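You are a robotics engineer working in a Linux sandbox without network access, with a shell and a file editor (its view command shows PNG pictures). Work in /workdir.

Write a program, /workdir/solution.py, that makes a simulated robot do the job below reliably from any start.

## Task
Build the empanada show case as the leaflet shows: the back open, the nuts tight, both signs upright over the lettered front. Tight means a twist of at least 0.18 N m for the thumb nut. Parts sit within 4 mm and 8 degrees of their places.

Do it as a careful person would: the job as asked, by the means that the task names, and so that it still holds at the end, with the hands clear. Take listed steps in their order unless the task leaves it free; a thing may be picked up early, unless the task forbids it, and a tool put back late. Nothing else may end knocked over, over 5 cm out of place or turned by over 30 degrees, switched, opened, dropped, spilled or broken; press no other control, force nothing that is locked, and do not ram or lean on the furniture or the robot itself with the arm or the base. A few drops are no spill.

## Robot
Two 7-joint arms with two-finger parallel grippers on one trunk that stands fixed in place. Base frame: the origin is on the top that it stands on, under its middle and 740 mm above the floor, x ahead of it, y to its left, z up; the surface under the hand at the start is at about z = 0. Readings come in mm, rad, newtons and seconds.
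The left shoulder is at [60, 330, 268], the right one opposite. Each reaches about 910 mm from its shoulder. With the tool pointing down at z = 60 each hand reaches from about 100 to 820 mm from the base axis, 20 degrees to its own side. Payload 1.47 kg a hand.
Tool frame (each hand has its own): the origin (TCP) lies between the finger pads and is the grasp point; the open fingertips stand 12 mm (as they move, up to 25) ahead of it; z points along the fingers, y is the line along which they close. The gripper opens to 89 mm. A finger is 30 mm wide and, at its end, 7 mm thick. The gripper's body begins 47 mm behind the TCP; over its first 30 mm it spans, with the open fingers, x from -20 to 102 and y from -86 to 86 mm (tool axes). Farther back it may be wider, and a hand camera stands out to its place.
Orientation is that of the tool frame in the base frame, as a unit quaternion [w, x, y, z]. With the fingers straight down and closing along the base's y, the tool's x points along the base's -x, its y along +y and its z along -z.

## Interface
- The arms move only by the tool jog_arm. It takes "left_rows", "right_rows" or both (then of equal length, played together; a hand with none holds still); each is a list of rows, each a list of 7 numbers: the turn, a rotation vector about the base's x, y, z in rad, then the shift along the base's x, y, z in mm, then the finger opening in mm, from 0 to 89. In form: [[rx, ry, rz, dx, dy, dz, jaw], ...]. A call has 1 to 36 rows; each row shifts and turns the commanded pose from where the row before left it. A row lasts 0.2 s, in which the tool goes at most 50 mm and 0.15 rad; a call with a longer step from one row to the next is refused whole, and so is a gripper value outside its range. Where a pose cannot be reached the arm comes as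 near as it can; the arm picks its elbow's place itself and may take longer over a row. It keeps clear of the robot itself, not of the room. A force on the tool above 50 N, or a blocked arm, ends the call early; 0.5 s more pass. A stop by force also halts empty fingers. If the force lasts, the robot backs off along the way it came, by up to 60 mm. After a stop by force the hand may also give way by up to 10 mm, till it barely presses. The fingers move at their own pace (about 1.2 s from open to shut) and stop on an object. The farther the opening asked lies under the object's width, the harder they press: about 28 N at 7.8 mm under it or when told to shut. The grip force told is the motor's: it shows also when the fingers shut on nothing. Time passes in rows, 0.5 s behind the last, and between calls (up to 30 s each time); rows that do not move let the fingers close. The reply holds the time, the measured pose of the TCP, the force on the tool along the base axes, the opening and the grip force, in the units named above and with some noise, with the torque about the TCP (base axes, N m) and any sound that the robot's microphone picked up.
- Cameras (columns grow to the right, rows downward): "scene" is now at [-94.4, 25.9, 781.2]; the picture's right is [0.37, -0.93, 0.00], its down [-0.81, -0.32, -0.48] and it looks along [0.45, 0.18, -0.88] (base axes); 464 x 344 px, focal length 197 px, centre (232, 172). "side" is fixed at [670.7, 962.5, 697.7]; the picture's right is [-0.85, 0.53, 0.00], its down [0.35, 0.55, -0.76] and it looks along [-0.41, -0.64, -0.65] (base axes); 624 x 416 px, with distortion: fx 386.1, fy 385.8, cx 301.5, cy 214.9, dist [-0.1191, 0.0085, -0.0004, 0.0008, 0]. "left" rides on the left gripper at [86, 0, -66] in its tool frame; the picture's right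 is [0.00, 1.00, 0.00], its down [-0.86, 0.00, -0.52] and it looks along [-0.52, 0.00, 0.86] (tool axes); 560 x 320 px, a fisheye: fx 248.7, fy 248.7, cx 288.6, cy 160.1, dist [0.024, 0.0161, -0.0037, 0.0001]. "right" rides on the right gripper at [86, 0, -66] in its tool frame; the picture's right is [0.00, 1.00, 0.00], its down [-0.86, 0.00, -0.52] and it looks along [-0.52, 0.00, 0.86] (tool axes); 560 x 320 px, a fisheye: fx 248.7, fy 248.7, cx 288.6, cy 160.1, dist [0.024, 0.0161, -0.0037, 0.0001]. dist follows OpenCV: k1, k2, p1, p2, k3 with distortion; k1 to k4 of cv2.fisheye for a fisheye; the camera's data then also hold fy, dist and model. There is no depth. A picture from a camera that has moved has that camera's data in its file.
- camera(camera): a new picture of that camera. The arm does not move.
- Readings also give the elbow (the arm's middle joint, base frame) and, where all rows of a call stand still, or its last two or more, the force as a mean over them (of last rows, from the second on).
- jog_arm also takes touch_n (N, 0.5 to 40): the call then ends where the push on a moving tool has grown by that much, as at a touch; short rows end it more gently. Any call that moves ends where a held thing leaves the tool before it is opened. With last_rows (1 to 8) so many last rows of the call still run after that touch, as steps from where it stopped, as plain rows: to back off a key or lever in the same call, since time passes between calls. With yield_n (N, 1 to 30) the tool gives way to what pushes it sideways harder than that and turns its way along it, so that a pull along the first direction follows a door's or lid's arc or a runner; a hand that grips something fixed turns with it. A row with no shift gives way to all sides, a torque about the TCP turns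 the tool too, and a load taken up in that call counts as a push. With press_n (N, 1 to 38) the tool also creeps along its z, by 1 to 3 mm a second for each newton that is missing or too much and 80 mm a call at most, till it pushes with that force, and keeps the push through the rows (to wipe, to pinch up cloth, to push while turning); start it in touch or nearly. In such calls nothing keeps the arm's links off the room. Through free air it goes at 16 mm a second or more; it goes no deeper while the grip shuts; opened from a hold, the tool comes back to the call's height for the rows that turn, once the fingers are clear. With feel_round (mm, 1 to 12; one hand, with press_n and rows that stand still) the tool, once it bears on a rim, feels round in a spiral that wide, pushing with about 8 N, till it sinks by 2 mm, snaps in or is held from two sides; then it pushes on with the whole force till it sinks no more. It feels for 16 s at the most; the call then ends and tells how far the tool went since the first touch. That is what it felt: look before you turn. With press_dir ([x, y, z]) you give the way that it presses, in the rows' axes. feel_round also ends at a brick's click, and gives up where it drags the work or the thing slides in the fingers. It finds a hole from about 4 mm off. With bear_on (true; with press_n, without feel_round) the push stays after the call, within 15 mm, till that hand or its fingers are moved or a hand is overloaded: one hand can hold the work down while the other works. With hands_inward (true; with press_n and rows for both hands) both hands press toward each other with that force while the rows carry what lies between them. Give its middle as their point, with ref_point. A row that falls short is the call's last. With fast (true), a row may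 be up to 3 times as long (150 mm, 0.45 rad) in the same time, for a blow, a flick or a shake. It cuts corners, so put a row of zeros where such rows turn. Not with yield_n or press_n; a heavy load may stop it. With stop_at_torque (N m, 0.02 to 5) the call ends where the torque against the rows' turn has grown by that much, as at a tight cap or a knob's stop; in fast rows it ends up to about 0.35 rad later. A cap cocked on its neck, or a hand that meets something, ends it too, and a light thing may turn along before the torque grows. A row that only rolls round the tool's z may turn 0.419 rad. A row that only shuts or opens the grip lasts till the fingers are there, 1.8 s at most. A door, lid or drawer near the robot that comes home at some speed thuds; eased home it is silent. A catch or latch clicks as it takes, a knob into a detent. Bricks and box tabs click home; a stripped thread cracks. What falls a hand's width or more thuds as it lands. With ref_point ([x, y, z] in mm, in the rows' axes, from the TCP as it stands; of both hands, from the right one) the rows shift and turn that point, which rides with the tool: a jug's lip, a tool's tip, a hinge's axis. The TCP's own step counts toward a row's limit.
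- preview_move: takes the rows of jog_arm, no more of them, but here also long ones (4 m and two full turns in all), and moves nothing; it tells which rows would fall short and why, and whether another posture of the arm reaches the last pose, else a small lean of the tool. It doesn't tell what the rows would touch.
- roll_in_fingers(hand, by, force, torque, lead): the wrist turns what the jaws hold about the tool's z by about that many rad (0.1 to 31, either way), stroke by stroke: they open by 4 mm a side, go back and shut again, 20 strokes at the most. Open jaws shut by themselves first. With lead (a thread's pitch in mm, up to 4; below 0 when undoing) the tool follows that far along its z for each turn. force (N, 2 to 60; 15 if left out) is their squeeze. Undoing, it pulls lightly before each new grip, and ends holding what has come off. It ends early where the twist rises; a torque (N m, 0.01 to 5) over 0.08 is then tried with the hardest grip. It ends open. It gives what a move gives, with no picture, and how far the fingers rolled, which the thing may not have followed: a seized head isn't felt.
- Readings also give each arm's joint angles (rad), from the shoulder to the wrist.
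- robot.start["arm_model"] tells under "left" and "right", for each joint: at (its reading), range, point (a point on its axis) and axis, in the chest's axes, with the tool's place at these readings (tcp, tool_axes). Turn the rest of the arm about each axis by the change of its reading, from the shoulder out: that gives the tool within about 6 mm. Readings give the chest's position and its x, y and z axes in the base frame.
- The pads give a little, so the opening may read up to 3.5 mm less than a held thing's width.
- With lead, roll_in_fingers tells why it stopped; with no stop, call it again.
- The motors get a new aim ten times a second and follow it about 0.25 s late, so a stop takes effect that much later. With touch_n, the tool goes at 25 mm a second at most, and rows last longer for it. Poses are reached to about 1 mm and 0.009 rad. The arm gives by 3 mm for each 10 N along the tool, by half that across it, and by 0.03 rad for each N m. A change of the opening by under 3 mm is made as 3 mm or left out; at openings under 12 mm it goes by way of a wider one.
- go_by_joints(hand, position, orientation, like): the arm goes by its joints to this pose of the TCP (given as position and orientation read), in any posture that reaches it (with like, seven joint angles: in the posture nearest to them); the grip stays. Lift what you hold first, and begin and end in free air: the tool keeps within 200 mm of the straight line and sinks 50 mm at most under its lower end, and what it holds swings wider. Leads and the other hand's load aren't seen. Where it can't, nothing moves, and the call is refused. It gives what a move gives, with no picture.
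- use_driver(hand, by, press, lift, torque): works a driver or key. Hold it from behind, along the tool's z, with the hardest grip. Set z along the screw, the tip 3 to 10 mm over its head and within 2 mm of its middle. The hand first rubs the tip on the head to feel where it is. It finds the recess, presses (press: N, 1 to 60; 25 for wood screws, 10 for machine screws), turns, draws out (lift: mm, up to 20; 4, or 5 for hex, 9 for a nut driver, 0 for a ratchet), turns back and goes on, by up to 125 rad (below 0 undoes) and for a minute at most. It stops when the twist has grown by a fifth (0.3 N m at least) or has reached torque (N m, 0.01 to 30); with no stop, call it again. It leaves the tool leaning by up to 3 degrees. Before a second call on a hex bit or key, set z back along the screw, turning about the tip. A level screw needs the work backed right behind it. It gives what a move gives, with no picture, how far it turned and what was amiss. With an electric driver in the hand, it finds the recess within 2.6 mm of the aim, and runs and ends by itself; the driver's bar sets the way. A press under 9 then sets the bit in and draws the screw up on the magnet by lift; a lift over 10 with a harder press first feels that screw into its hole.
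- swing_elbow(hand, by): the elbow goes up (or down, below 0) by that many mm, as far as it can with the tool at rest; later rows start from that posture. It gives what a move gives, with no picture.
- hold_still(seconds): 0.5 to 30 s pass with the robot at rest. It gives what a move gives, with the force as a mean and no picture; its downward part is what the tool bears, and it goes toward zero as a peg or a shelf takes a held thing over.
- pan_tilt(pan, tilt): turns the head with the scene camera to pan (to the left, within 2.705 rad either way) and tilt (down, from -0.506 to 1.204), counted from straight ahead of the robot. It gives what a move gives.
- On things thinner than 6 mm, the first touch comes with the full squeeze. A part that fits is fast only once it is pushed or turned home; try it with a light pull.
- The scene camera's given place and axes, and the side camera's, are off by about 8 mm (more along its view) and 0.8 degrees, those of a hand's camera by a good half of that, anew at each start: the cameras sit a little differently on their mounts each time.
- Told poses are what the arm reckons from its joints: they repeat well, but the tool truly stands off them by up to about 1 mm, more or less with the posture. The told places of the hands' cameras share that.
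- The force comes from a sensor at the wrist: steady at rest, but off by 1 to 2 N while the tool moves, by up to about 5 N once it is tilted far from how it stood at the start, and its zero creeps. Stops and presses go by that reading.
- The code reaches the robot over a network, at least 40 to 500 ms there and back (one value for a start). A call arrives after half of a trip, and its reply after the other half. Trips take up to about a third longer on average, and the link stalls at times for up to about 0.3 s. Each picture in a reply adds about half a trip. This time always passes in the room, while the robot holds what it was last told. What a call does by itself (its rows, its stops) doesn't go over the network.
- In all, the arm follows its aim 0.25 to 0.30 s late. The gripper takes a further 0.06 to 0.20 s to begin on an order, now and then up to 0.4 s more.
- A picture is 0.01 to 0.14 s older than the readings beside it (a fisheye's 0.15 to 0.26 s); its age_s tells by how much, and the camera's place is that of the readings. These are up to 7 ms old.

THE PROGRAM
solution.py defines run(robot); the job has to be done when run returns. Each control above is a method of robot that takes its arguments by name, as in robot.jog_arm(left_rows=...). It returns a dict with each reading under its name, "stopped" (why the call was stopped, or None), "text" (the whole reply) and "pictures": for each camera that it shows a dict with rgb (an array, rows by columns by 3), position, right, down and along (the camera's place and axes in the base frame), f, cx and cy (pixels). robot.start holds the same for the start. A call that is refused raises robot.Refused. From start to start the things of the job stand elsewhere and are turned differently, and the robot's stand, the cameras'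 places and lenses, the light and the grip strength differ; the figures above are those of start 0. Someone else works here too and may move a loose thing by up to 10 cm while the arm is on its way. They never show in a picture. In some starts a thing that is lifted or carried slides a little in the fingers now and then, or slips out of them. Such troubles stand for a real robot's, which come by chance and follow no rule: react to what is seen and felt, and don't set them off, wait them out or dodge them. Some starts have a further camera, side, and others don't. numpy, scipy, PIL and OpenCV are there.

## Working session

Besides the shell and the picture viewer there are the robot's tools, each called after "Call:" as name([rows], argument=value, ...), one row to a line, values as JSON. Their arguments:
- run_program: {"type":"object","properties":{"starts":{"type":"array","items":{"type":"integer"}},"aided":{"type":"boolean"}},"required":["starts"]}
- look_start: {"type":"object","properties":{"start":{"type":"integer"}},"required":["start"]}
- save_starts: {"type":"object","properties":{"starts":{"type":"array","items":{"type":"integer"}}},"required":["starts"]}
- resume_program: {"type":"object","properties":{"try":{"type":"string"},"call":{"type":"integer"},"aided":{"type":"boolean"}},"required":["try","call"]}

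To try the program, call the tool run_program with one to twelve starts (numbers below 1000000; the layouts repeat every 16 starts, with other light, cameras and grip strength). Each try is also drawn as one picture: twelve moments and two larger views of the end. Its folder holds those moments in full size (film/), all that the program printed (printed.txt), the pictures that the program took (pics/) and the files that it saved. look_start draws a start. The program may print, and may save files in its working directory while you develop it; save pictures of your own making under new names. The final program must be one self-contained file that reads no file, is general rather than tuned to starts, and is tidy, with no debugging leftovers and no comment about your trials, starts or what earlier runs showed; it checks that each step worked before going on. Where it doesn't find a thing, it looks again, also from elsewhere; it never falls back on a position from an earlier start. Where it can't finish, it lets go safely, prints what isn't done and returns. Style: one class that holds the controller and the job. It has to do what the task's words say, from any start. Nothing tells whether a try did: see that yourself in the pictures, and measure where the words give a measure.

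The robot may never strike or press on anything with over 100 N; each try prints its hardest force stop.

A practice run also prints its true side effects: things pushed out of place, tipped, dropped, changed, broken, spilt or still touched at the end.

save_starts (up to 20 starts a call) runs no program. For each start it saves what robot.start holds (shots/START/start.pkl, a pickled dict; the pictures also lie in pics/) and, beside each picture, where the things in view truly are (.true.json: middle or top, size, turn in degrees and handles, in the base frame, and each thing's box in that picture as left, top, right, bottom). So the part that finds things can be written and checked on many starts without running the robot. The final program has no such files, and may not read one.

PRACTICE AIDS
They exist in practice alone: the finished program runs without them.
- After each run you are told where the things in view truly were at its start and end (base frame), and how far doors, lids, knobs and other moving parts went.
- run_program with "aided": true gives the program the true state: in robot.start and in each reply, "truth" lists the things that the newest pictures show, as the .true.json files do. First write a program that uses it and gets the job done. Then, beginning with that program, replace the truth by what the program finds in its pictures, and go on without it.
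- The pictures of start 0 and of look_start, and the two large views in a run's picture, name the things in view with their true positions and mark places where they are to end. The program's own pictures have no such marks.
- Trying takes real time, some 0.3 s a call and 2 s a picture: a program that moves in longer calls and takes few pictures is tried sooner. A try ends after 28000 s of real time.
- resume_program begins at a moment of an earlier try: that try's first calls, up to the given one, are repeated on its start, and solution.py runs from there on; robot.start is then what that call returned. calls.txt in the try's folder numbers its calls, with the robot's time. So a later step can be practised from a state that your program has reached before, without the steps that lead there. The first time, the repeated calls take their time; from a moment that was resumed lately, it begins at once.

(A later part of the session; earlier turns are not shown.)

Call:
run_program(starts=[124,125,126,127,128,129,130,131,132,133,134,135], aided=true)

```text
start 124: the program ran to its end; ended at 848 s after 480 calls; force stops 0; side effects: none; picture: runs/038_start124/film.png
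truly, at the start (base frame, mm): show case base middle [404.0, 237.0, 84.0], turned -88.0 degrees; tea light middle [270.0, 126.0, 8.0], turned -109.0 degrees; tea light middle [312.0, 62.0, 8.0], turned -85.0 degrees; warming tray middle [388.0, -96.0, 10.0], turned -120.0 degrees; slotted post middle [216.0, -44.0, 68.0], turned -96.0 degrees; slotted post middle [210.0, -103.0, 68.0], turned -96.0 degrees; slotted post middle [203.0, -163.0, 68.0], turned -96.0 degrees; slotted post middle [197.0, -223.0, 68.0], turned -96.0 degrees; long pane middle [221.0, 521.0, 67.0], turned -79.0 degrees; short pane middle [185.0, 469.0, 67.0], turned -79.0 degrees; short pane middle [125.0, 549.0, 67.0], turned -79.0 degrees; show case roof middle [384.0, 515.0, 17.0], turned -95.0 degrees; black flavour sign middle [154.0, 107.0, 30.0], turned -83.0 degrees; yellow flavour sign middle [201.0, 112.0, 30.0], turned -83.0 degrees; thumb nut middle [194.0, 355.0, 7.0], turned -118.0 degrees; thumb nut middle [259.0, 196.0, 7.0], turned -83.0 degrees
truly, at the end (base frame, mm): show case base middle [404.0, 237.0, 84.0], turned -88.0 degrees; tea light middle [270.0, 126.0, 8.0], turned -109.0 degrees; tea light middle [312.0, 62.0, 8.0], turned -85.0 degrees; warming tray middle [388.0, -96.0, 10.0], turned -120.0 degrees; slotted post middle [345.0, 133.0, 87.0], turned -87.0 degrees; slotted post middle [470.0, 137.0, 87.0], turned -88.0 degrees; slotted post middle [463.0, 341.0, 87.0], turned 1.0 degrees; slotted post middle [338.0, 337.0, 87.0], turned -89.0 degrees; long pane middle [341.0, 236.0, 86.0], turned 92.0 degrees; short pane middle [400.0, 340.0, 86.0], turned 2.0 degrees; short pane middle [379.0, 234.0, 83.0], turned -14.0 degrees; show case roof middle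 [384.0, 515.0, 17.0], turned -95.0 degrees; black flavour sign middle [154.0, 107.0, 30.0], turned -83.0 degrees; yellow flavour sign middle [201.0, 112.0, 30.0], turned -83.0 degrees; thumb nut middle [194.0, 355.0, 7.0], turned -118.0 degrees; thumb nut middle [259.0, 196.0, 7.0], turned -83.0 degrees
long pane: the long pane left the fingers
short pane: the short pane left the fingers
short pane: the short pane left the fingers
short pane: the hand finds no way to the short pane
short pane: the hand finds no way to the short pane
short pane: the hand finds no way to the short pane
short pane: the hand finds no way to the short pane
short pane: the hand finds no way to the short pane
GAVE UP short pane 
built 6
end 848.1 ['short pane']

start 125: the program ran to its end; ended at 1133 s after 557 calls; force stops 0; side effects: none; picture: runs/038_start125/film.png
truly, at the start (base frame, mm): show case base middle [369.0, 212.0, 84.0], turned -98.0 degrees; tea light middle [266.0, 29.0, 8.0], turned -97.0 degrees; tea light middle [440.0, 36.0, 8.0], turned -90.0 degrees; warming tray middle [369.0, -135.0, 10.0], turned -97.0 degrees; slotted post middle [221.0, -75.0, 68.0], turned -85.0 degrees; slotted post middle [226.0, -135.0, 68.0], turned -85.0 degrees; slotted post middle [231.0, -195.0, 68.0], turned -85.0 degrees; slotted post middle [237.0, -255.0, 68.0], turned -85.0 degrees; long pane middle [285.0, 581.0, 67.0], turned -88.0 degrees; short pane middle [242.0, 535.0, 67.0], turned -88.0 degrees; short pane middle [194.0, 624.0, 67.0], turned -88.0 degrees; show case roof middle [444.0, 514.0, 17.0], turned -75.0 degrees; black flavour sign middle [140.0, 100.0, 30.0], turned -79.0 degrees; yellow flavour sign middle [187.0, 110.0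, 30.0], turned -79.0 degrees; thumb nut middle [147.0, 373.0, 7.0], turned -71.0 degrees; thumb nut middle [205.0, 336.0, 7.0], turned -68.0 degrees
truly, at the end (base frame, mm): show case base middle [369.0, 212.0, 84.0], turned -98.0 degrees; tea light middle [266.0, 29.0, 8.0], turned -97.0 degrees; tea light middle [440.0, 36.0, 8.0], turned -90.0 degrees; warming tray middle [369.0, -135.0, 10.0], turned -97.0 degrees; slotted post middle [293.0, 119.0, 87.0], turned -97.0 degrees; slotted post middle [416.0, 102.0, 87.0], turned -98.0 degrees; slotted post middle [444.0, 304.0, 87.0], turned -98.0 degrees; slotted post middle [321.0, 321.0, 87.0], turned -8.0 degrees; long pane middle [306.0, 220.0, 86.0], turned -98.0 degrees; short pane middle [384.0, 312.0, 86.0], turned -8.0 degrees; short pane middle [106.0, 563.0, 2.0], turned 3.0 degrees; show case roof middle [444.0, 514.0, 17.0], turned -75.0 degrees; black flavour sign middle [140.0, 100.0, 30.0], turned -79.0 degrees; yellow flavour sign middle [187.0, 110.0, 30.0], turned -79.0 degrees; thumb nut middle [147.0, 373.0, 7.0], turned -71.0 degrees; thumb nut middle [205.0, 336.0, 7.0], turned -68.0 degrees
long pane: the long pane left the fingers
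long pane: the fingers met something at the long pane
short pane: the short pane left the fingers
short pane: the fingers met something at the short pane
short pane: the short pane left the fingers
short pane: the hand finds no way to the short pane
short pane: the hand finds no way to the short pane
short pane: the hand finds no way to the short pane
short pane: the hand finds no way to the short pane
GAVE UP short pane 
built 6
end 1132.5 ['short pane']

start 126: the program ran to its end; ended at 1703 s after 843 calls; force stops 0; side effects: none; picture: runs/038_start126/film.png
truly, at the start (base frame, mm): show case base middle [396.0, 210.0, 84.0], turned -91.0 degrees; tea light middle [287.0, 32.0, 8.0], turned -79.0 degrees; tea light middle [347.0, 27.0, 8.0], turned -97.0 degrees; warming tray middle [377.0, -118.0, 10.0], turned -97.0 degrees; slotted post middle [173.0, -43.0, 68.0], turned -77.0 degrees; slotted post middle [187.0, -101.0, 68.0], turned -77.0 degrees; slotted post middle [200.0, -160.0, 68.0], turned -77.0 degrees; slotted post middle [214.0, -218.0, 68.0], turned -77.0 degrees; long pane middle [227.0, 537.0, 67.0], turned -88.0 degrees; short pane middle [183.0, 491.0, 67.0], turned -88.0 degrees; short pane middle [135.0, 579.0, 67.0], turned -88.0 degrees; show case roof middle [450.0, 537.0, 17.0], turned -65.0 degrees; black flavour sign middle [173.0, 83.0, 30.0], turned -99.0 degrees; yellow flavour sign middle [221.0, 76.0, 30.0], turned -99.0 degrees; thumb nut middle [133.0, 265.0, 7.0], turned -51.0 degrees; thumb nut middle [257.0, 369.0, 7.0], turned -104.0 degrees
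truly, at the end (base frame, mm): show case base middle [396.0, 210.0, 84.0], turned -91.0 degrees; tea light middle [287.0, 32.0, 8.0], turned -79.0 degrees; tea light middle [347.0, 27.0, 8.0], turned -97.0 degrees; warming tray middle [377.0, -118.0, 10.0], turned -97.0 degrees; slotted post middle [333.0, 109.0, 87.0], turned 0.0 degrees; slotted post middle [456.0, 108.0, 87.0], turned -90.0 degrees; slotted post middle [459.0, 311.0, 87.0], turned -91.0 degrees; slotted post middle [335.0, 314.0, 87.0], turned -1.0 degrees; long pane middle [334.0, 210.0, 86.0], turned -91.0 degrees; short pane middle [139.0, 571.0, 81.0], turned -9.0 degrees; short pane middle [130.0, 573.0, 67.0], turned -85.0 degrees; show case roof middle [450.0, 537.0, 17.0], turned -65.0 degrees; black flavour sign middle [173.0, 83.0, 30.0], turned -99.0 degrees; yellow flavour sign middle [221.0, 76.0, 30.0], turned -99.0 degrees; thumb nut middle [133.0, 265.0, 7.0], turned -51.0 degrees; thumb nut middle [257.0, 369.0, 7.0], turned -104.0 degrees
long pane: the long pane left the fingers
short pane: the short pane left the fingers
short pane: the arm could not reach
short pane: the short pane found no way in
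short pane: the pane met no post
short pane: the pane found no slot
short pane: the short pane would not go in
short pane: the short pane found no way in
short pane: the short pane found no way in
GAVE UP short pane 
short pane: the short pane left the fingers
short pane: the fingers met something at the short pane
short pane: the fingers met something at the short pane
short pane: the fingers met something at the short pane
WALL
built 5
end 1702.8 ['long pane']

start 127: the program did not end by itself; ended at 612 s after 331 calls; force stops 0; side effects: none; picture: runs/038_start127/film.png
truly, at the start (base frame, mm): show case base middle [399.0, 220.0, 84.0], turned -96.0 degrees; tea light middle [446.0, 40.0, 8.0], turned -88.0 degrees; tea light middle [357.0, 32.0, 8.0], turned -100.0 degrees; warming tray middle [414.0, -92.0, 10.0], turned -95.0 degrees; slotted post middle [207.0, -43.0, 68.0], turned -115.0 degrees; slotted post middle [182.0, -97.0, 68.0], turned -115.0 degrees; slotted post middle [156.0, -152.0, 68.0], turned -115.0 degrees; slotted post middle [131.0, -206.0, 68.0], turned -115.0 degrees; long pane middle [237.0, 524.0, 67.0], turned -108.0 degrees; short pane middle [180.0, 496.0, 67.0], turned -108.0 degrees; short pane middle [165.0, 595.0, 67.0], turned -108.0 degrees; show case roof middle [470.0, 523.0, 17.0], turned -92.0 degrees; black flavour sign middle [196.0, 102.0, 30.0], turned -122.0 degrees; yellow flavour sign middle [237.0, 77.0, 30.0], turned -122.0 degrees; thumb nut middle [218.0, 366.0, 7.0], turned -122.0 degrees; thumb nut middle [252.0, 247.0, 7.0], turned -115.0 degrees
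truly, at the end (base frame, mm): show case base middle [399.0, 220.0, 84.0], turned -96.0 degrees; tea light middle [446.0, 40.0, 8.0], turned -88.0 degrees; tea light middle [357.0, 32.0, 8.0], turned -100.0 degrees; warming tray middle [414.0, -92.0, 10.0], turned -95.0 degrees; slotted post middle [327.0, 124.0, 87.0], turned -96.0 degrees; slotted post middle [450.0, 112.0, 87.0], turned -96.0 degrees; slotted post middle [472.0, 315.0, 87.0], turned -96.0 degrees; slotted post middle [348.0, 327.0, 87.0], turned -94.0 degrees; long pane middle [338.0, 225.0, 86.0], turned -96.0 degrees; short pane middle [178.0, 497.0, 67.0], turned -108.0 degrees; short pane middle [166.0, 594.0, 67.0], turned -108.0 degrees; show case roof middle [470.0, 523.0, 17.0], turned -92.0 degrees; black flavour sign middle [196.0, 102.0, 30.0], turned -122.0 degrees; yellow flavour sign middle [237.0, 77.0, 30.0], turned -122.0 degrees; thumb nut middle [218.0, 366.0, 7.0], turned -122.0 degrees; thumb nut middle [252.0, 247.0, 7.0], turned -115.0 degrees
long pane: the long pane left the fingers
short pane: the short pane left the fingers

start 128: the program ran to its end; ended at 963 s after 514 calls; force stops 0; side effects: none; picture: runs/038_start128/film.png
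truly, at the start (base frame, mm): show case base middle [400.0, 195.0, 84.0], turned -93.0 degrees; tea light middle [331.0, 29.0, 8.0], turned -100.0 degrees; tea light middle [449.0, 29.0, 8.0], turned -87.0 degrees; warming tray middle [391.0, -110.0, 10.0], turned -112.0 degrees; slotted post middle [130.0, -38.0, 68.0], turned -79.0 degrees; slotted post middle [141.0, -97.0, 68.0], turned -79.0 degrees; slotted post middle [152.0, -156.0, 68.0], turned -79.0 degrees; slotted post middle [164.0, -215.0, 68.0], turned -79.0 degrees; long pane middle [208.0, 504.0, 67.0], turned -121.0 degrees; short pane middle [146.0, 488.0, 67.0], turned -121.0 degrees; short pane middle [154.0, 589.0, 67.0], turned -121.0 degrees; show case roof middle [456.0, 511.0, 17.0], turned -103.0 degrees; black flavour sign middle [189.0, 78.0, 30.0], turned -63.0 degrees; yellow flavour sign middle [232.0, 100.0, 30.0], turned -63.0 degrees; thumb nut middle [102.0, 246.0, 7.0], turned -112.0 degrees; thumb nut middle [252.0, 221.0, 7.0], turned -89.0 degrees
truly, at the end (base frame, mm): show case base middle [400.0, 195.0, 84.0], turned -93.0 degrees; tea light middle [331.0, 29.0, 8.0], turned -100.0 degrees; tea light middle [449.0, 29.0, 8.0], turned -87.0 degrees; warming tray middle [391.0, -110.0, 10.0], turned -112.0 degrees; slotted post middle [333.0, 96.0, 87.0], turned -3.0 degrees; slotted post middle [456.0, 90.0, 87.0], turned -93.0 degrees; slotted post middle [467.0, 293.0, 87.0], turned 88.0 degrees; slotted post middle [342.0, 299.0, 87.0], turned -4.0 degrees; long pane middle [338.0, 198.0, 86.0], turned 87.0 degrees; short pane middle [403.0, 295.0, 86.0], turned 177.0 degrees; short pane middle [455.0, 390.0, 10.0], turned -167.0 degrees; show case roof middle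 [456.0, 511.0, 17.0], turned -103.0 degrees; black flavour sign middle [189.0, 78.0, 30.0], turned -63.0 degrees; yellow flavour sign middle [232.0, 100.0, 30.0], turned -63.0 degrees; thumb nut middle [102.0, 246.0, 7.0], turned -112.0 degrees; thumb nut middle [252.0, 221.0, 7.0], turned -89.0 degrees
long pane: the long pane left the fingers
short pane: the short pane left the fingers
short pane: the short pane left the fingers
short pane: the hand finds no way to the short pane
short pane: the hand finds no way to the short pane
short pane: the hand finds no way to the short pane
short pane: the hand finds no way to the short pane
short pane: the hand finds no way to the short pane
GAVE UP short pane 
built 6
end 963.1 ['short pane']

start 129: the program ran to its end; ended at 1306 s after 756 calls; force stops 0; side effects: none; picture: runs/038_start129/film.png
truly, at the start (base frame, mm): show case base middle [408.0, 194.0, 84.0], turned -88.0 degrees; tea light middle [199.0, 137.0, 8.0], turned -112.0 degrees; tea light middle [381.0, 16.0, 8.0], turned -93.0 degrees; warming tray middle [361.0, -121.0, 10.0], turned -92.0 degrees; slotted post middle [89.0, 91.0, 68.0], turned -90.0 degrees; slotted post middle [89.0, 31.0, 68.0], turned -90.0 degrees; slotted post middle [89.0, -29.0, 68.0], turned -90.0 degrees; slotted post middle [89.0, -89.0, 68.0], turned -90.0 degrees; long pane middle [233.0, 557.0, 67.0], turned -69.0 degrees; short pane middle [207.0, 499.0, 67.0], turned -69.0 degrees; short pane middle [133.0, 566.0, 67.0], turned -69.0 degrees; show case roof middle [448.0, 516.0, 17.0], turned -124.0 degrees; black flavour sign middle [192.0, 32.0, 30.0], turned -113.0 degrees; yellow flavour sign middle [237.0, 13.0, 30.0],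 turned -113.0 degrees; thumb nut middle [205.0, 353.0, 7.0], turned -90.0 degrees; thumb nut middle [160.0, 291.0, 7.0], turned -99.0 degrees
truly, at the end (base frame, mm): show case base middle [407.0, 194.0, 84.0], turned -88.0 degrees; tea light middle [199.0, 137.0, 8.0], turned -112.0 degrees; tea light middle [381.0, 16.0, 8.0], turned -93.0 degrees; warming tray middle [361.0, -121.0, 10.0], turned -92.0 degrees; slotted post middle [348.0, 90.0, 87.0], turned -88.0 degrees; slotted post middle [472.0, 93.0, 87.0], turned 2.0 degrees; slotted post middle [466.0, 297.0, 87.0], turned 2.0 degrees; slotted post middle [343.0, 294.0, 87.0], turned 2.0 degrees; long pane middle [233.0, 557.0, 67.0], turned -69.0 degrees; short pane middle [207.0, 499.0, 67.0], turned -69.0 degrees; short pane middle [133.0, 566.0, 67.0], turned -69.0 degrees; show case roof middle [406.0, 193.0, 164.0], turned -88.0 degrees; black flavour sign middle [353.0, 232.0, 177.0], turned -89.0 degrees; yellow flavour sign middle [355.0, 150.0, 177.0], turned -88.0 degrees; thumb nut middle [205.0, 353.0, 7.0], turned -90.0 degrees; thumb nut middle [160.0, 291.0, 7.0], turned -99.0 degrees
roof: the roof left the fingers
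black sign: the black sign left the fingers
yellow sign: the yellow sign left the fingers
built 9
end 1305.3 ['nut']

start 130: the program ran to its end; ended at 1155 s after 718 calls; force stops 0; side effects: none; picture: runs/038_start130/film.png
truly, at the start (base frame, mm): show case base middle [391.0, 235.0, 84.0], turned -84.0 degrees; tea light middle [250.0, 163.0, 8.0], turned -72.0 degrees; tea light middle [263.0, 29.0, 8.0], turned -104.0 degrees; warming tray middle [375.0, -147.0, 10.0], turned -57.0 degrees; slotted post middle [189.0, -9.0, 68.0], turned -93.0 degrees; slotted post middle [187.0, -69.0, 68.0], turned -93.0 degrees; slotted post middle [184.0, -129.0, 68.0], turned -93.0 degrees; slotted post middle [181.0, -189.0, 68.0], turned -93.0 degrees; long pane middle [241.0, 539.0, 67.0], turned -108.0 degrees; short pane middle [184.0, 509.0, 67.0], turned -108.0 degrees; short pane middle [169.0, 609.0, 67.0], turned -108.0 degrees; show case roof middle [444.0, 520.0, 17.0], turned -97.0 degrees; black flavour sign middle [133.0, 99.0, 30.0], turned -78.0 degrees; yellow flavour sign middle [179.0, 109.0, 30.0], turned -78.0 degrees; thumb nut middle [94.0, 250.0, 7.0], turned -89.0 degrees; thumb nut middle [257.0, 362.0, 7.0], turned -75.0 degrees
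truly, at the end (base frame, mm): show case base middle [390.0, 234.0, 84.0], turned -84.0 degrees; tea light middle [250.0, 163.0, 8.0], turned -72.0 degrees; tea light middle [263.0, 29.0, 8.0], turned -104.0 degrees; warming tray middle [375.0, -147.0, 10.0], turned -57.0 degrees; slotted post middle [339.0, 126.0, 87.0], turned -84.0 degrees; slotted post middle [461.0, 138.0, 87.0], turned -84.0 degrees; slotted post middle [441.0, 341.0, 87.0], turned -84.0 degrees; slotted post middle [318.0, 329.0, 87.0], turned 6.0 degrees; long pane middle [241.0, 539.0, 67.0], turned -108.0 degrees; short pane middle [184.0, 509.0, 67.0], turned -108.0 degrees; short pane middle [169.0, 609.0, 67.0], turned -108.0 degrees; show case roof middle [391.0, 234.0, 164.0], turned -84.0 degrees; black flavour sign middle [335.0, 270.0, 177.0], turned 96.0 degrees; yellow flavour sign middle [344.0, 188.0, 177.0], turned -84.0 degrees; thumb nut middle [94.0, 250.0, 7.0], turned -89.0 degrees; thumb nut middle [257.0, 362.0, 7.0], turned -75.0 degrees
roof: the roof left the fingers
black sign: the black sign left the fingers
black sign: the black sign met no table
black sign: the black sign met no table
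yellow sign: the yellow sign left the fingers
built 8
end 1155.3 ['nut']

start 131: the program ran to its end; ended at 1118 s after 513 calls; force stops 0; side effects: none; picture: runs/038_start131/film.png
truly, at the start (base frame, mm): show case base middle [374.0, 225.0, 84.0], turned -81.0 degrees; tea light middle [297.0, 13.0, 8.0], turned -105.0 degrees; tea light middle [426.0, 59.0, 8.0], turned -94.0 degrees; warming tray middle [394.0, -77.0, 10.0], turned -86.0 degrees; slotted post middle [217.0, -14.0, 68.0], turned -88.0 degrees; slotted post middle [219.0, -74.0, 68.0], turned -88.0 degrees; slotted post middle [220.0, -134.0, 68.0], turned -88.0 degrees; slotted post middle [222.0, -194.0, 68.0], turned -88.0 degrees; long pane middle [221.0, 528.0, 67.0], turned -99.0 degrees; short pane middle [169.0, 490.0, 67.0], turned -99.0 degrees; short pane middle [139.0, 586.0, 67.0], turned -99.0 degrees; show case roof middle [425.0, 509.0, 17.0], turned -105.0 degrees; black flavour sign middle [130.0, 95.0, 30.0], turned -67.0 degrees; yellow flavour sign middle [174.0, 114.0, 30.0], turned -67.0 degrees; thumb nut middle [135.0, 270.0, 7.0], turned -103.0 degrees; thumb nut middle [157.0, 322.0, 7.0], turned -100.0 degrees
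truly, at the end (base frame, mm): show case base middle [374.0, 225.0, 84.0], turned -81.0 degrees; tea light middle [378.0, 196.0, 35.0], turned -67.0 degrees; tea light middle [369.0, 254.0, 35.0], turned -38.0 degrees; warming tray middle [374.0, 224.0, 63.0], turned -81.0 degrees; slotted post middle [217.0, -14.0, 68.0], turned -88.0 degrees; slotted post middle [219.0, -74.0, 68.0], turned -88.0 degrees; slotted post middle [220.0, -134.0, 68.0], turned -88.0 degrees; slotted post middle [222.0, -194.0, 68.0], turned -88.0 degrees; long pane middle [218.0, 528.0, 67.0], turned -99.0 degrees; short pane middle [169.0, 490.0, 67.0], turned -99.0 degrees; short pane middle [139.0, 586.0, 67.0], turned -99.0 degrees; show case roof middle [425.0, 509.0, 17.0], turned -105.0 degrees; black flavour sign middle [129.0, 95.0, 30.0], turned -66.0 degrees; yellow flavour sign middle [173.0, 114.0, 30.0], turned -66.0 degrees; thumb nut middle [330.0, -152.0, 7.0], turned -12.0 degrees; thumb nut middle [360.0, -62.0, 7.0], turned 171.0 degrees
tea light: the tea light left the fingers
tea light: the tea light left the fingers
nut: the nut left the fingers
nut: the fingers missed the nut
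built 3
end 1117.6 ['tray']

start 132: the program ran to its end; ended at 1097 s after 656 calls; force stops 0; side effects: none; picture: runs/038_start132/film.png
truly, at the start (base frame, mm): show case base middle [388.0, 212.0, 84.0], turned -80.0 degrees; tea light middle [274.0, 28.0, 8.0], turned -95.0 degrees; tea light middle [468.0, 32.0, 8.0], turned -98.0 degrees; warming tray middle [364.0, -116.0, 10.0], turned -96.0 degrees; slotted post middle [195.0, -62.0, 68.0], turned -75.0 degrees; slotted post middle [210.0, -120.0, 68.0], turned -75.0 degrees; slotted post middle [225.0, -178.0, 68.0], turned -75.0 degrees; slotted post middle [240.0, -236.0, 68.0], turned -75.0 degrees; long pane middle [195.0, 554.0, 67.0], turned -64.0 degrees; short pane middle [174.0, 494.0, 67.0], turned -64.0 degrees; short pane middle [94.0, 554.0, 67.0], turned -64.0 degrees; show case roof middle [501.0, 510.0, 17.0], turned -119.0 degrees; black flavour sign middle [134.0, 104.0, 30.0], turned -79.0 degrees; yellow flavour sign middle [181.0, 113.0, 30.0], turned -79.0 degrees; thumb nut middle [237.0, 314.0, 7.0], turned -78.0 degrees; thumb nut middle [181.0, 366.0, 7.0], turned -85.0 degrees
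truly, at the end (base frame, mm): show case base middle [388.0, 212.0, 84.0], turned -80.0 degrees; tea light middle [393.0, 184.0, 35.0], turned -84.0 degrees; tea light middle [382.0, 240.0, 35.0], turned -42.0 degrees; warming tray middle [364.0, -116.0, 10.0], turned -96.0 degrees; slotted post middle [345.0, 101.0, 87.0], turned -80.0 degrees; slotted post middle [467.0, 122.0, 87.0], turned -170.0 degrees; slotted post middle [430.0, 323.0, 87.0], turned 10.0 degrees; slotted post middle [309.0, 302.0, 87.0], turned 10.0 degrees; long pane middle [195.0, 554.0, 67.0], turned -64.0 degrees; short pane middle [174.0, 494.0, 67.0], turned -64.0 degrees; short pane middle [94.0, 554.0, 67.0], turned -64.0 degrees; show case roof middle [501.0, 510.0, 17.0], turned -119.0 degrees; black flavour sign middle [134.0, 104.0, 30.0], turned -79.0 degrees; yellow flavour sign middle [181.0, 113.0, 30.0], turned -79.0 degrees; thumb nut middle [237.0, 314.0, 7.0], turned -78.0 degrees; thumb nut middle [181.0, 366.0, 7.0], turned -85.0 degrees
tea light: the tea light left the fingers
tea light: the tea light left the fingers
post: the post left the fingers
post: the post left the fingers
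post: the post left the fingers
post: the post left the fingers
built 6
end 1096.6 ['post']

start 133: the program ran to its end; ended at 1293 s after 772 calls; force stops 0; side effects: none; picture: runs/038_start133/film.png
truly, at the start (base frame, mm): show case base middle [413.0, 204.0, 84.0], turned -93.0 degrees; tea light middle [310.0, -16.0, 8.0], turned -100.0 degrees; tea light middle [425.0, 9.0, 8.0], turned -87.0 degrees; warming tray middle [421.0, -125.0, 10.0], turned -89.0 degrees; slotted post middle [221.0, -33.0, 68.0], turned -106.0 degrees; slotted post middle [204.0, -90.0, 68.0], turned -106.0 degrees; slotted post middle [188.0, -148.0, 68.0], turned -106.0 degrees; slotted post middle [171.0, -206.0, 68.0], turned -106.0 degrees; long pane middle [251.0, 569.0, 67.0], turned -70.0 degrees; short pane middle [224.0, 512.0, 67.0], turned -70.0 degrees; short pane middle [151.0, 581.0, 67.0], turned -70.0 degrees; show case roof middle [449.0, 522.0, 17.0], turned -70.0 degrees; black flavour sign middle [165.0, 70.0, 30.0], turned -105.0 degrees; yellow flavour sign middle [212.0, 57.0, 30.0], turned -105.0 degrees; thumb nut middle [194.0, 358.0, 7.0], turned -111.0 degrees; thumb nut middle [279.0, 335.0, 7.0], turned -103.0 degrees
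truly, at the end (base frame, mm): show case base middle [413.0, 203.0, 84.0], turned -94.0 degrees; tea light middle [310.0, -16.0, 8.0], turned -100.0 degrees; tea light middle [425.0, 9.0, 8.0], turned -87.0 degrees; warming tray middle [421.0, -125.0, 10.0], turned -89.0 degrees; slotted post middle [344.0, 105.0, 87.0], turned -94.0 degrees; slotted post middle [468.0, 97.0, 87.0], turned -94.0 degrees; slotted post middle [481.0, 300.0, 87.0], turned -88.0 degrees; slotted post middle [357.0, 309.0, 87.0], turned -2.0 degrees; long pane middle [251.0, 569.0, 67.0], turned -70.0 degrees; short pane middle [224.0, 512.0, 67.0], turned -70.0 degrees; short pane middle [151.0, 581.0, 67.0], turned -70.0 degrees; show case roof middle [413.0, 203.0, 164.0], turned -94.0 degrees; black flavour sign middle [364.0, 248.0, 177.0], turned -94.0 degrees; yellow flavour sign middle [358.0, 165.0, 177.0], turned 86.0 degrees; thumb nut middle [194.0, 358.0, 7.0], turned -111.0 degrees; thumb nut middle [481.0, 301.0, 161.0], turned 35.0 degrees
roof: the roof left the fingers
black sign: the black sign left the fingers
yellow sign: the yellow sign left the fingers
nut: the nut is not where it was
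built 9
end 1292.9 ['nut']

start 134: the program ran to its end; ended at 721 s after 460 calls; force stops 0; side effects: none; picture: runs/038_start134/film.png
truly, at the start (base frame, mm): show case base middle [376.0, 225.0, 84.0], turned -81.0 degrees; tea light middle [317.0, 41.0, 8.0], turned -80.0 degrees; tea light middle [443.0, 30.0, 8.0], turned -82.0 degrees; warming tray middle [291.0, -137.0, 10.0], turned -97.0 degrees; slotted post middle [119.0, 18.0, 68.0], turned -93.0 degrees; slotted post middle [116.0, -41.0, 68.0], turned -93.0 degrees; slotted post middle [113.0, -101.0, 68.0], turned -93.0 degrees; slotted post middle [109.0, -161.0, 68.0], turned -93.0 degrees; long pane middle [254.0, 547.0, 67.0], turned -79.0 degrees; short pane middle [218.0, 495.0, 67.0], turned -79.0 degrees; short pane middle [157.0, 575.0, 67.0], turned -79.0 degrees; show case roof middle [423.0, 542.0, 17.0], turned -70.0 degrees; black flavour sign middle [182.0, 61.0, 30.0], turned -84.0 degrees; yellow flavour sign middle [229.0, 66.0, 30.0], turned -84.0 degrees; thumb nut middle [170.0, 375.0, 7.0], turned -75.0 degrees; thumb nut middle [221.0, 300.0, 7.0], turned -99.0 degrees
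truly, at the end (base frame, mm): show case base middle [376.0, 225.0, 84.0], turned -81.0 degrees; tea light middle [372.0, 254.0, 35.0], turned -24.0 degrees; tea light middle [381.0, 197.0, 35.0], turned -113.0 degrees; warming tray middle [291.0, -137.0, 10.0], turned -97.0 degrees; slotted post middle [330.0, 115.0, 87.0], turned -82.0 degrees; slotted post middle [452.0, 133.0, 87.0], turned 9.0 degrees; slotted post middle [82.0, -25.0, 16.0], turned 176.0 degrees; slotted post middle [110.0, -161.0, 68.0], turned -94.0 degrees; long pane middle [254.0, 547.0, 67.0], turned -79.0 degrees; short pane middle [218.0, 495.0, 67.0], turned -79.0 degrees; short pane middle [157.0, 575.0, 67.0], turned -79.0 degrees; show case roof middle [423.0, 542.0, 17.0], turned -70.0 degrees; black flavour sign middle [182.0, 61.0, 30.0], turned -84.0 degrees; yellow flavour sign middle [229.0, 66.0, 30.0], turned -84.0 degrees; thumb nut middle [170.0, 375.0, 7.0], turned -75.0 degrees; thumb nut middle [221.0, 300.0, 7.0], turned -99.0 degrees
tea light: the tea light left the fingers
tea light: the tea light left the fingers
post: the post left the fingers
post: the post left the fingers
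post: the post left the fingers
post: the arm could not reach
post: the arm could not reach
post: the arm could not reach
post: the arm could not reach
post: the arm could not reach
GAVE UP post 
post: the arm could not reach
post: the arm could not reach
post: the arm could not reach
post: the arm could not reach
post: the arm could not reach
post: the arm could not reach
GAVE UP post 
built 4
end 721.4 ['post']

start 135: the program ran to its end; ended at 736 s after 441 calls; force stops 0; side effects: none; picture: runs/038_start135/film.png
truly, at the start (base frame, mm): show case base middle [392.0, 220.0, 84.0], turned -80.0 degrees; tea light middle [326.0, -6.0, 8.0], turned -98.0 degrees; tea light middle [420.0, 23.0, 8.0], turned -78.0 degrees; warming tray middle [425.0, -137.0, 10.0], turned -80.0 degrees; slotted post middle [128.0, -20.0, 68.0], turned -93.0 degrees; slotted post middle [125.0, -80.0, 68.0], turned -93.0 degrees; slotted post middle [121.0, -140.0, 68.0], turned -93.0 degrees; slotted post middle [118.0, -200.0, 68.0], turned -93.0 degrees; long pane middle [216.0, 520.0, 67.0], turned -81.0 degrees; short pane middle [179.0, 468.0, 67.0], turned -81.0 degrees; short pane middle [120.0, 550.0, 67.0], turned -81.0 degrees; show case roof middle [471.0, 535.0, 17.0], turned -73.0 degrees; black flavour sign middle [196.0, 71.0, 30.0], turned -87.0 degrees; yellow flavour sign middle [244.0, 74.0, 30.0], turned -87.0 degrees; thumb nut middle [175.0, 358.0, 7.0], turned -86.0 degrees; thumb nut middle [313.0, 387.0, 7.0], turned -122.0 degrees
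truly, at the end (base frame, mm): show case base middle [392.0, 220.0, 84.0], turned -80.0 degrees; tea light middle [399.0, 193.0, 35.0], turned -11.0 degrees; warming tray middle [393.0, 218.0, 63.0], turned -80.0 degrees; slotted post middle [128.0, -20.0, 68.0], turned -93.0 degrees; slotted post middle [125.0, -80.0, 68.0], turned -93.0 degrees; slotted post middle [121.0, -140.0, 68.0], turned -93.0 degrees; slotted post middle [118.0, -200.0, 68.0], turned -93.0 degrees; long pane middle [216.0, 520.0, 67.0], turned -81.0 degrees; short pane middle [179.0, 468.0, 67.0], turned -81.0 degrees; short pane middle [120.0, 550.0, 67.0], turned -81.0 degrees; show case roof middle [471.0, 535.0, 17.0], turned -73.0 degrees; black flavour sign middle [196.0, 71.0, 30.0], turned -87.0 degrees; yellow flavour sign middle [244.0, 74.0, 30.0], turned -87.0 degrees; thumb nut middle [331.0, -63.0, 7.0], turned 94.0 degrees; thumb nut middle [313.0, 387.0, 7.0], turned -122.0 degrees; thumb nut middle [359.0, -3.0, 7.0], turned -108.0 degrees
tea light: the tea light left the fingers
tea light: the tea light left the fingers
nut: the nut left the fingers
built 3
end 736.1 ['tray']
```

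```bash
cd /workdir && mkdir -p bak/038 && cp -r src bak/038/ && ls runs | tail -20 && cat mk.sh && cat lg && wc -l src/*
```

```text
035_start120
035_start121
035_start122
035_start123
036_start116
036_start119
037_start116
037_start119
038_start124
038_start125
038_start126
038_start127
038_start128
038_start129
038_start130
038_start131
038_start132
038_start133
038_start134
038_start135
#!/bin/bash
# mk.sh [final | python expression for ONLY] [experiment file]
cd /workdir; cat src/a_head.py src/b_move.py src/b_see.py src/c_*.py > solution.py
if [ "$1" != final ]; then cat src/dev.py >> solution.py; echo "ONLY = ${1:-None}" >> solution.py; [ -n "$2" ] && cat $2 >> solution.py; fi
python3 -m py_compile solution.py && wc -l solution.py
#!/bin/bash
sed -E -e 's/left joints allow a turn about the tool.s z of: \[[^]]*\]//; s/  */ /g; s/\[ /[/g; s/j3 [-0-9.]* //; s/\{.touch_n.: ([0-9.]*)\}/t\1/; s/stopped in row/stop/; s/, /,/g; s/jog_ //' "$@" | grep -v -E "fit#[0-9]* [a-z]* rack| spot "
  424 src/a_head.py
  262 src/b_move.py
  260 src/b_see.py
  205 src/c_find.py
  201 src/c_hand.py
  288 src/c_job.py
  162 src/dev.py
 1802 total
```

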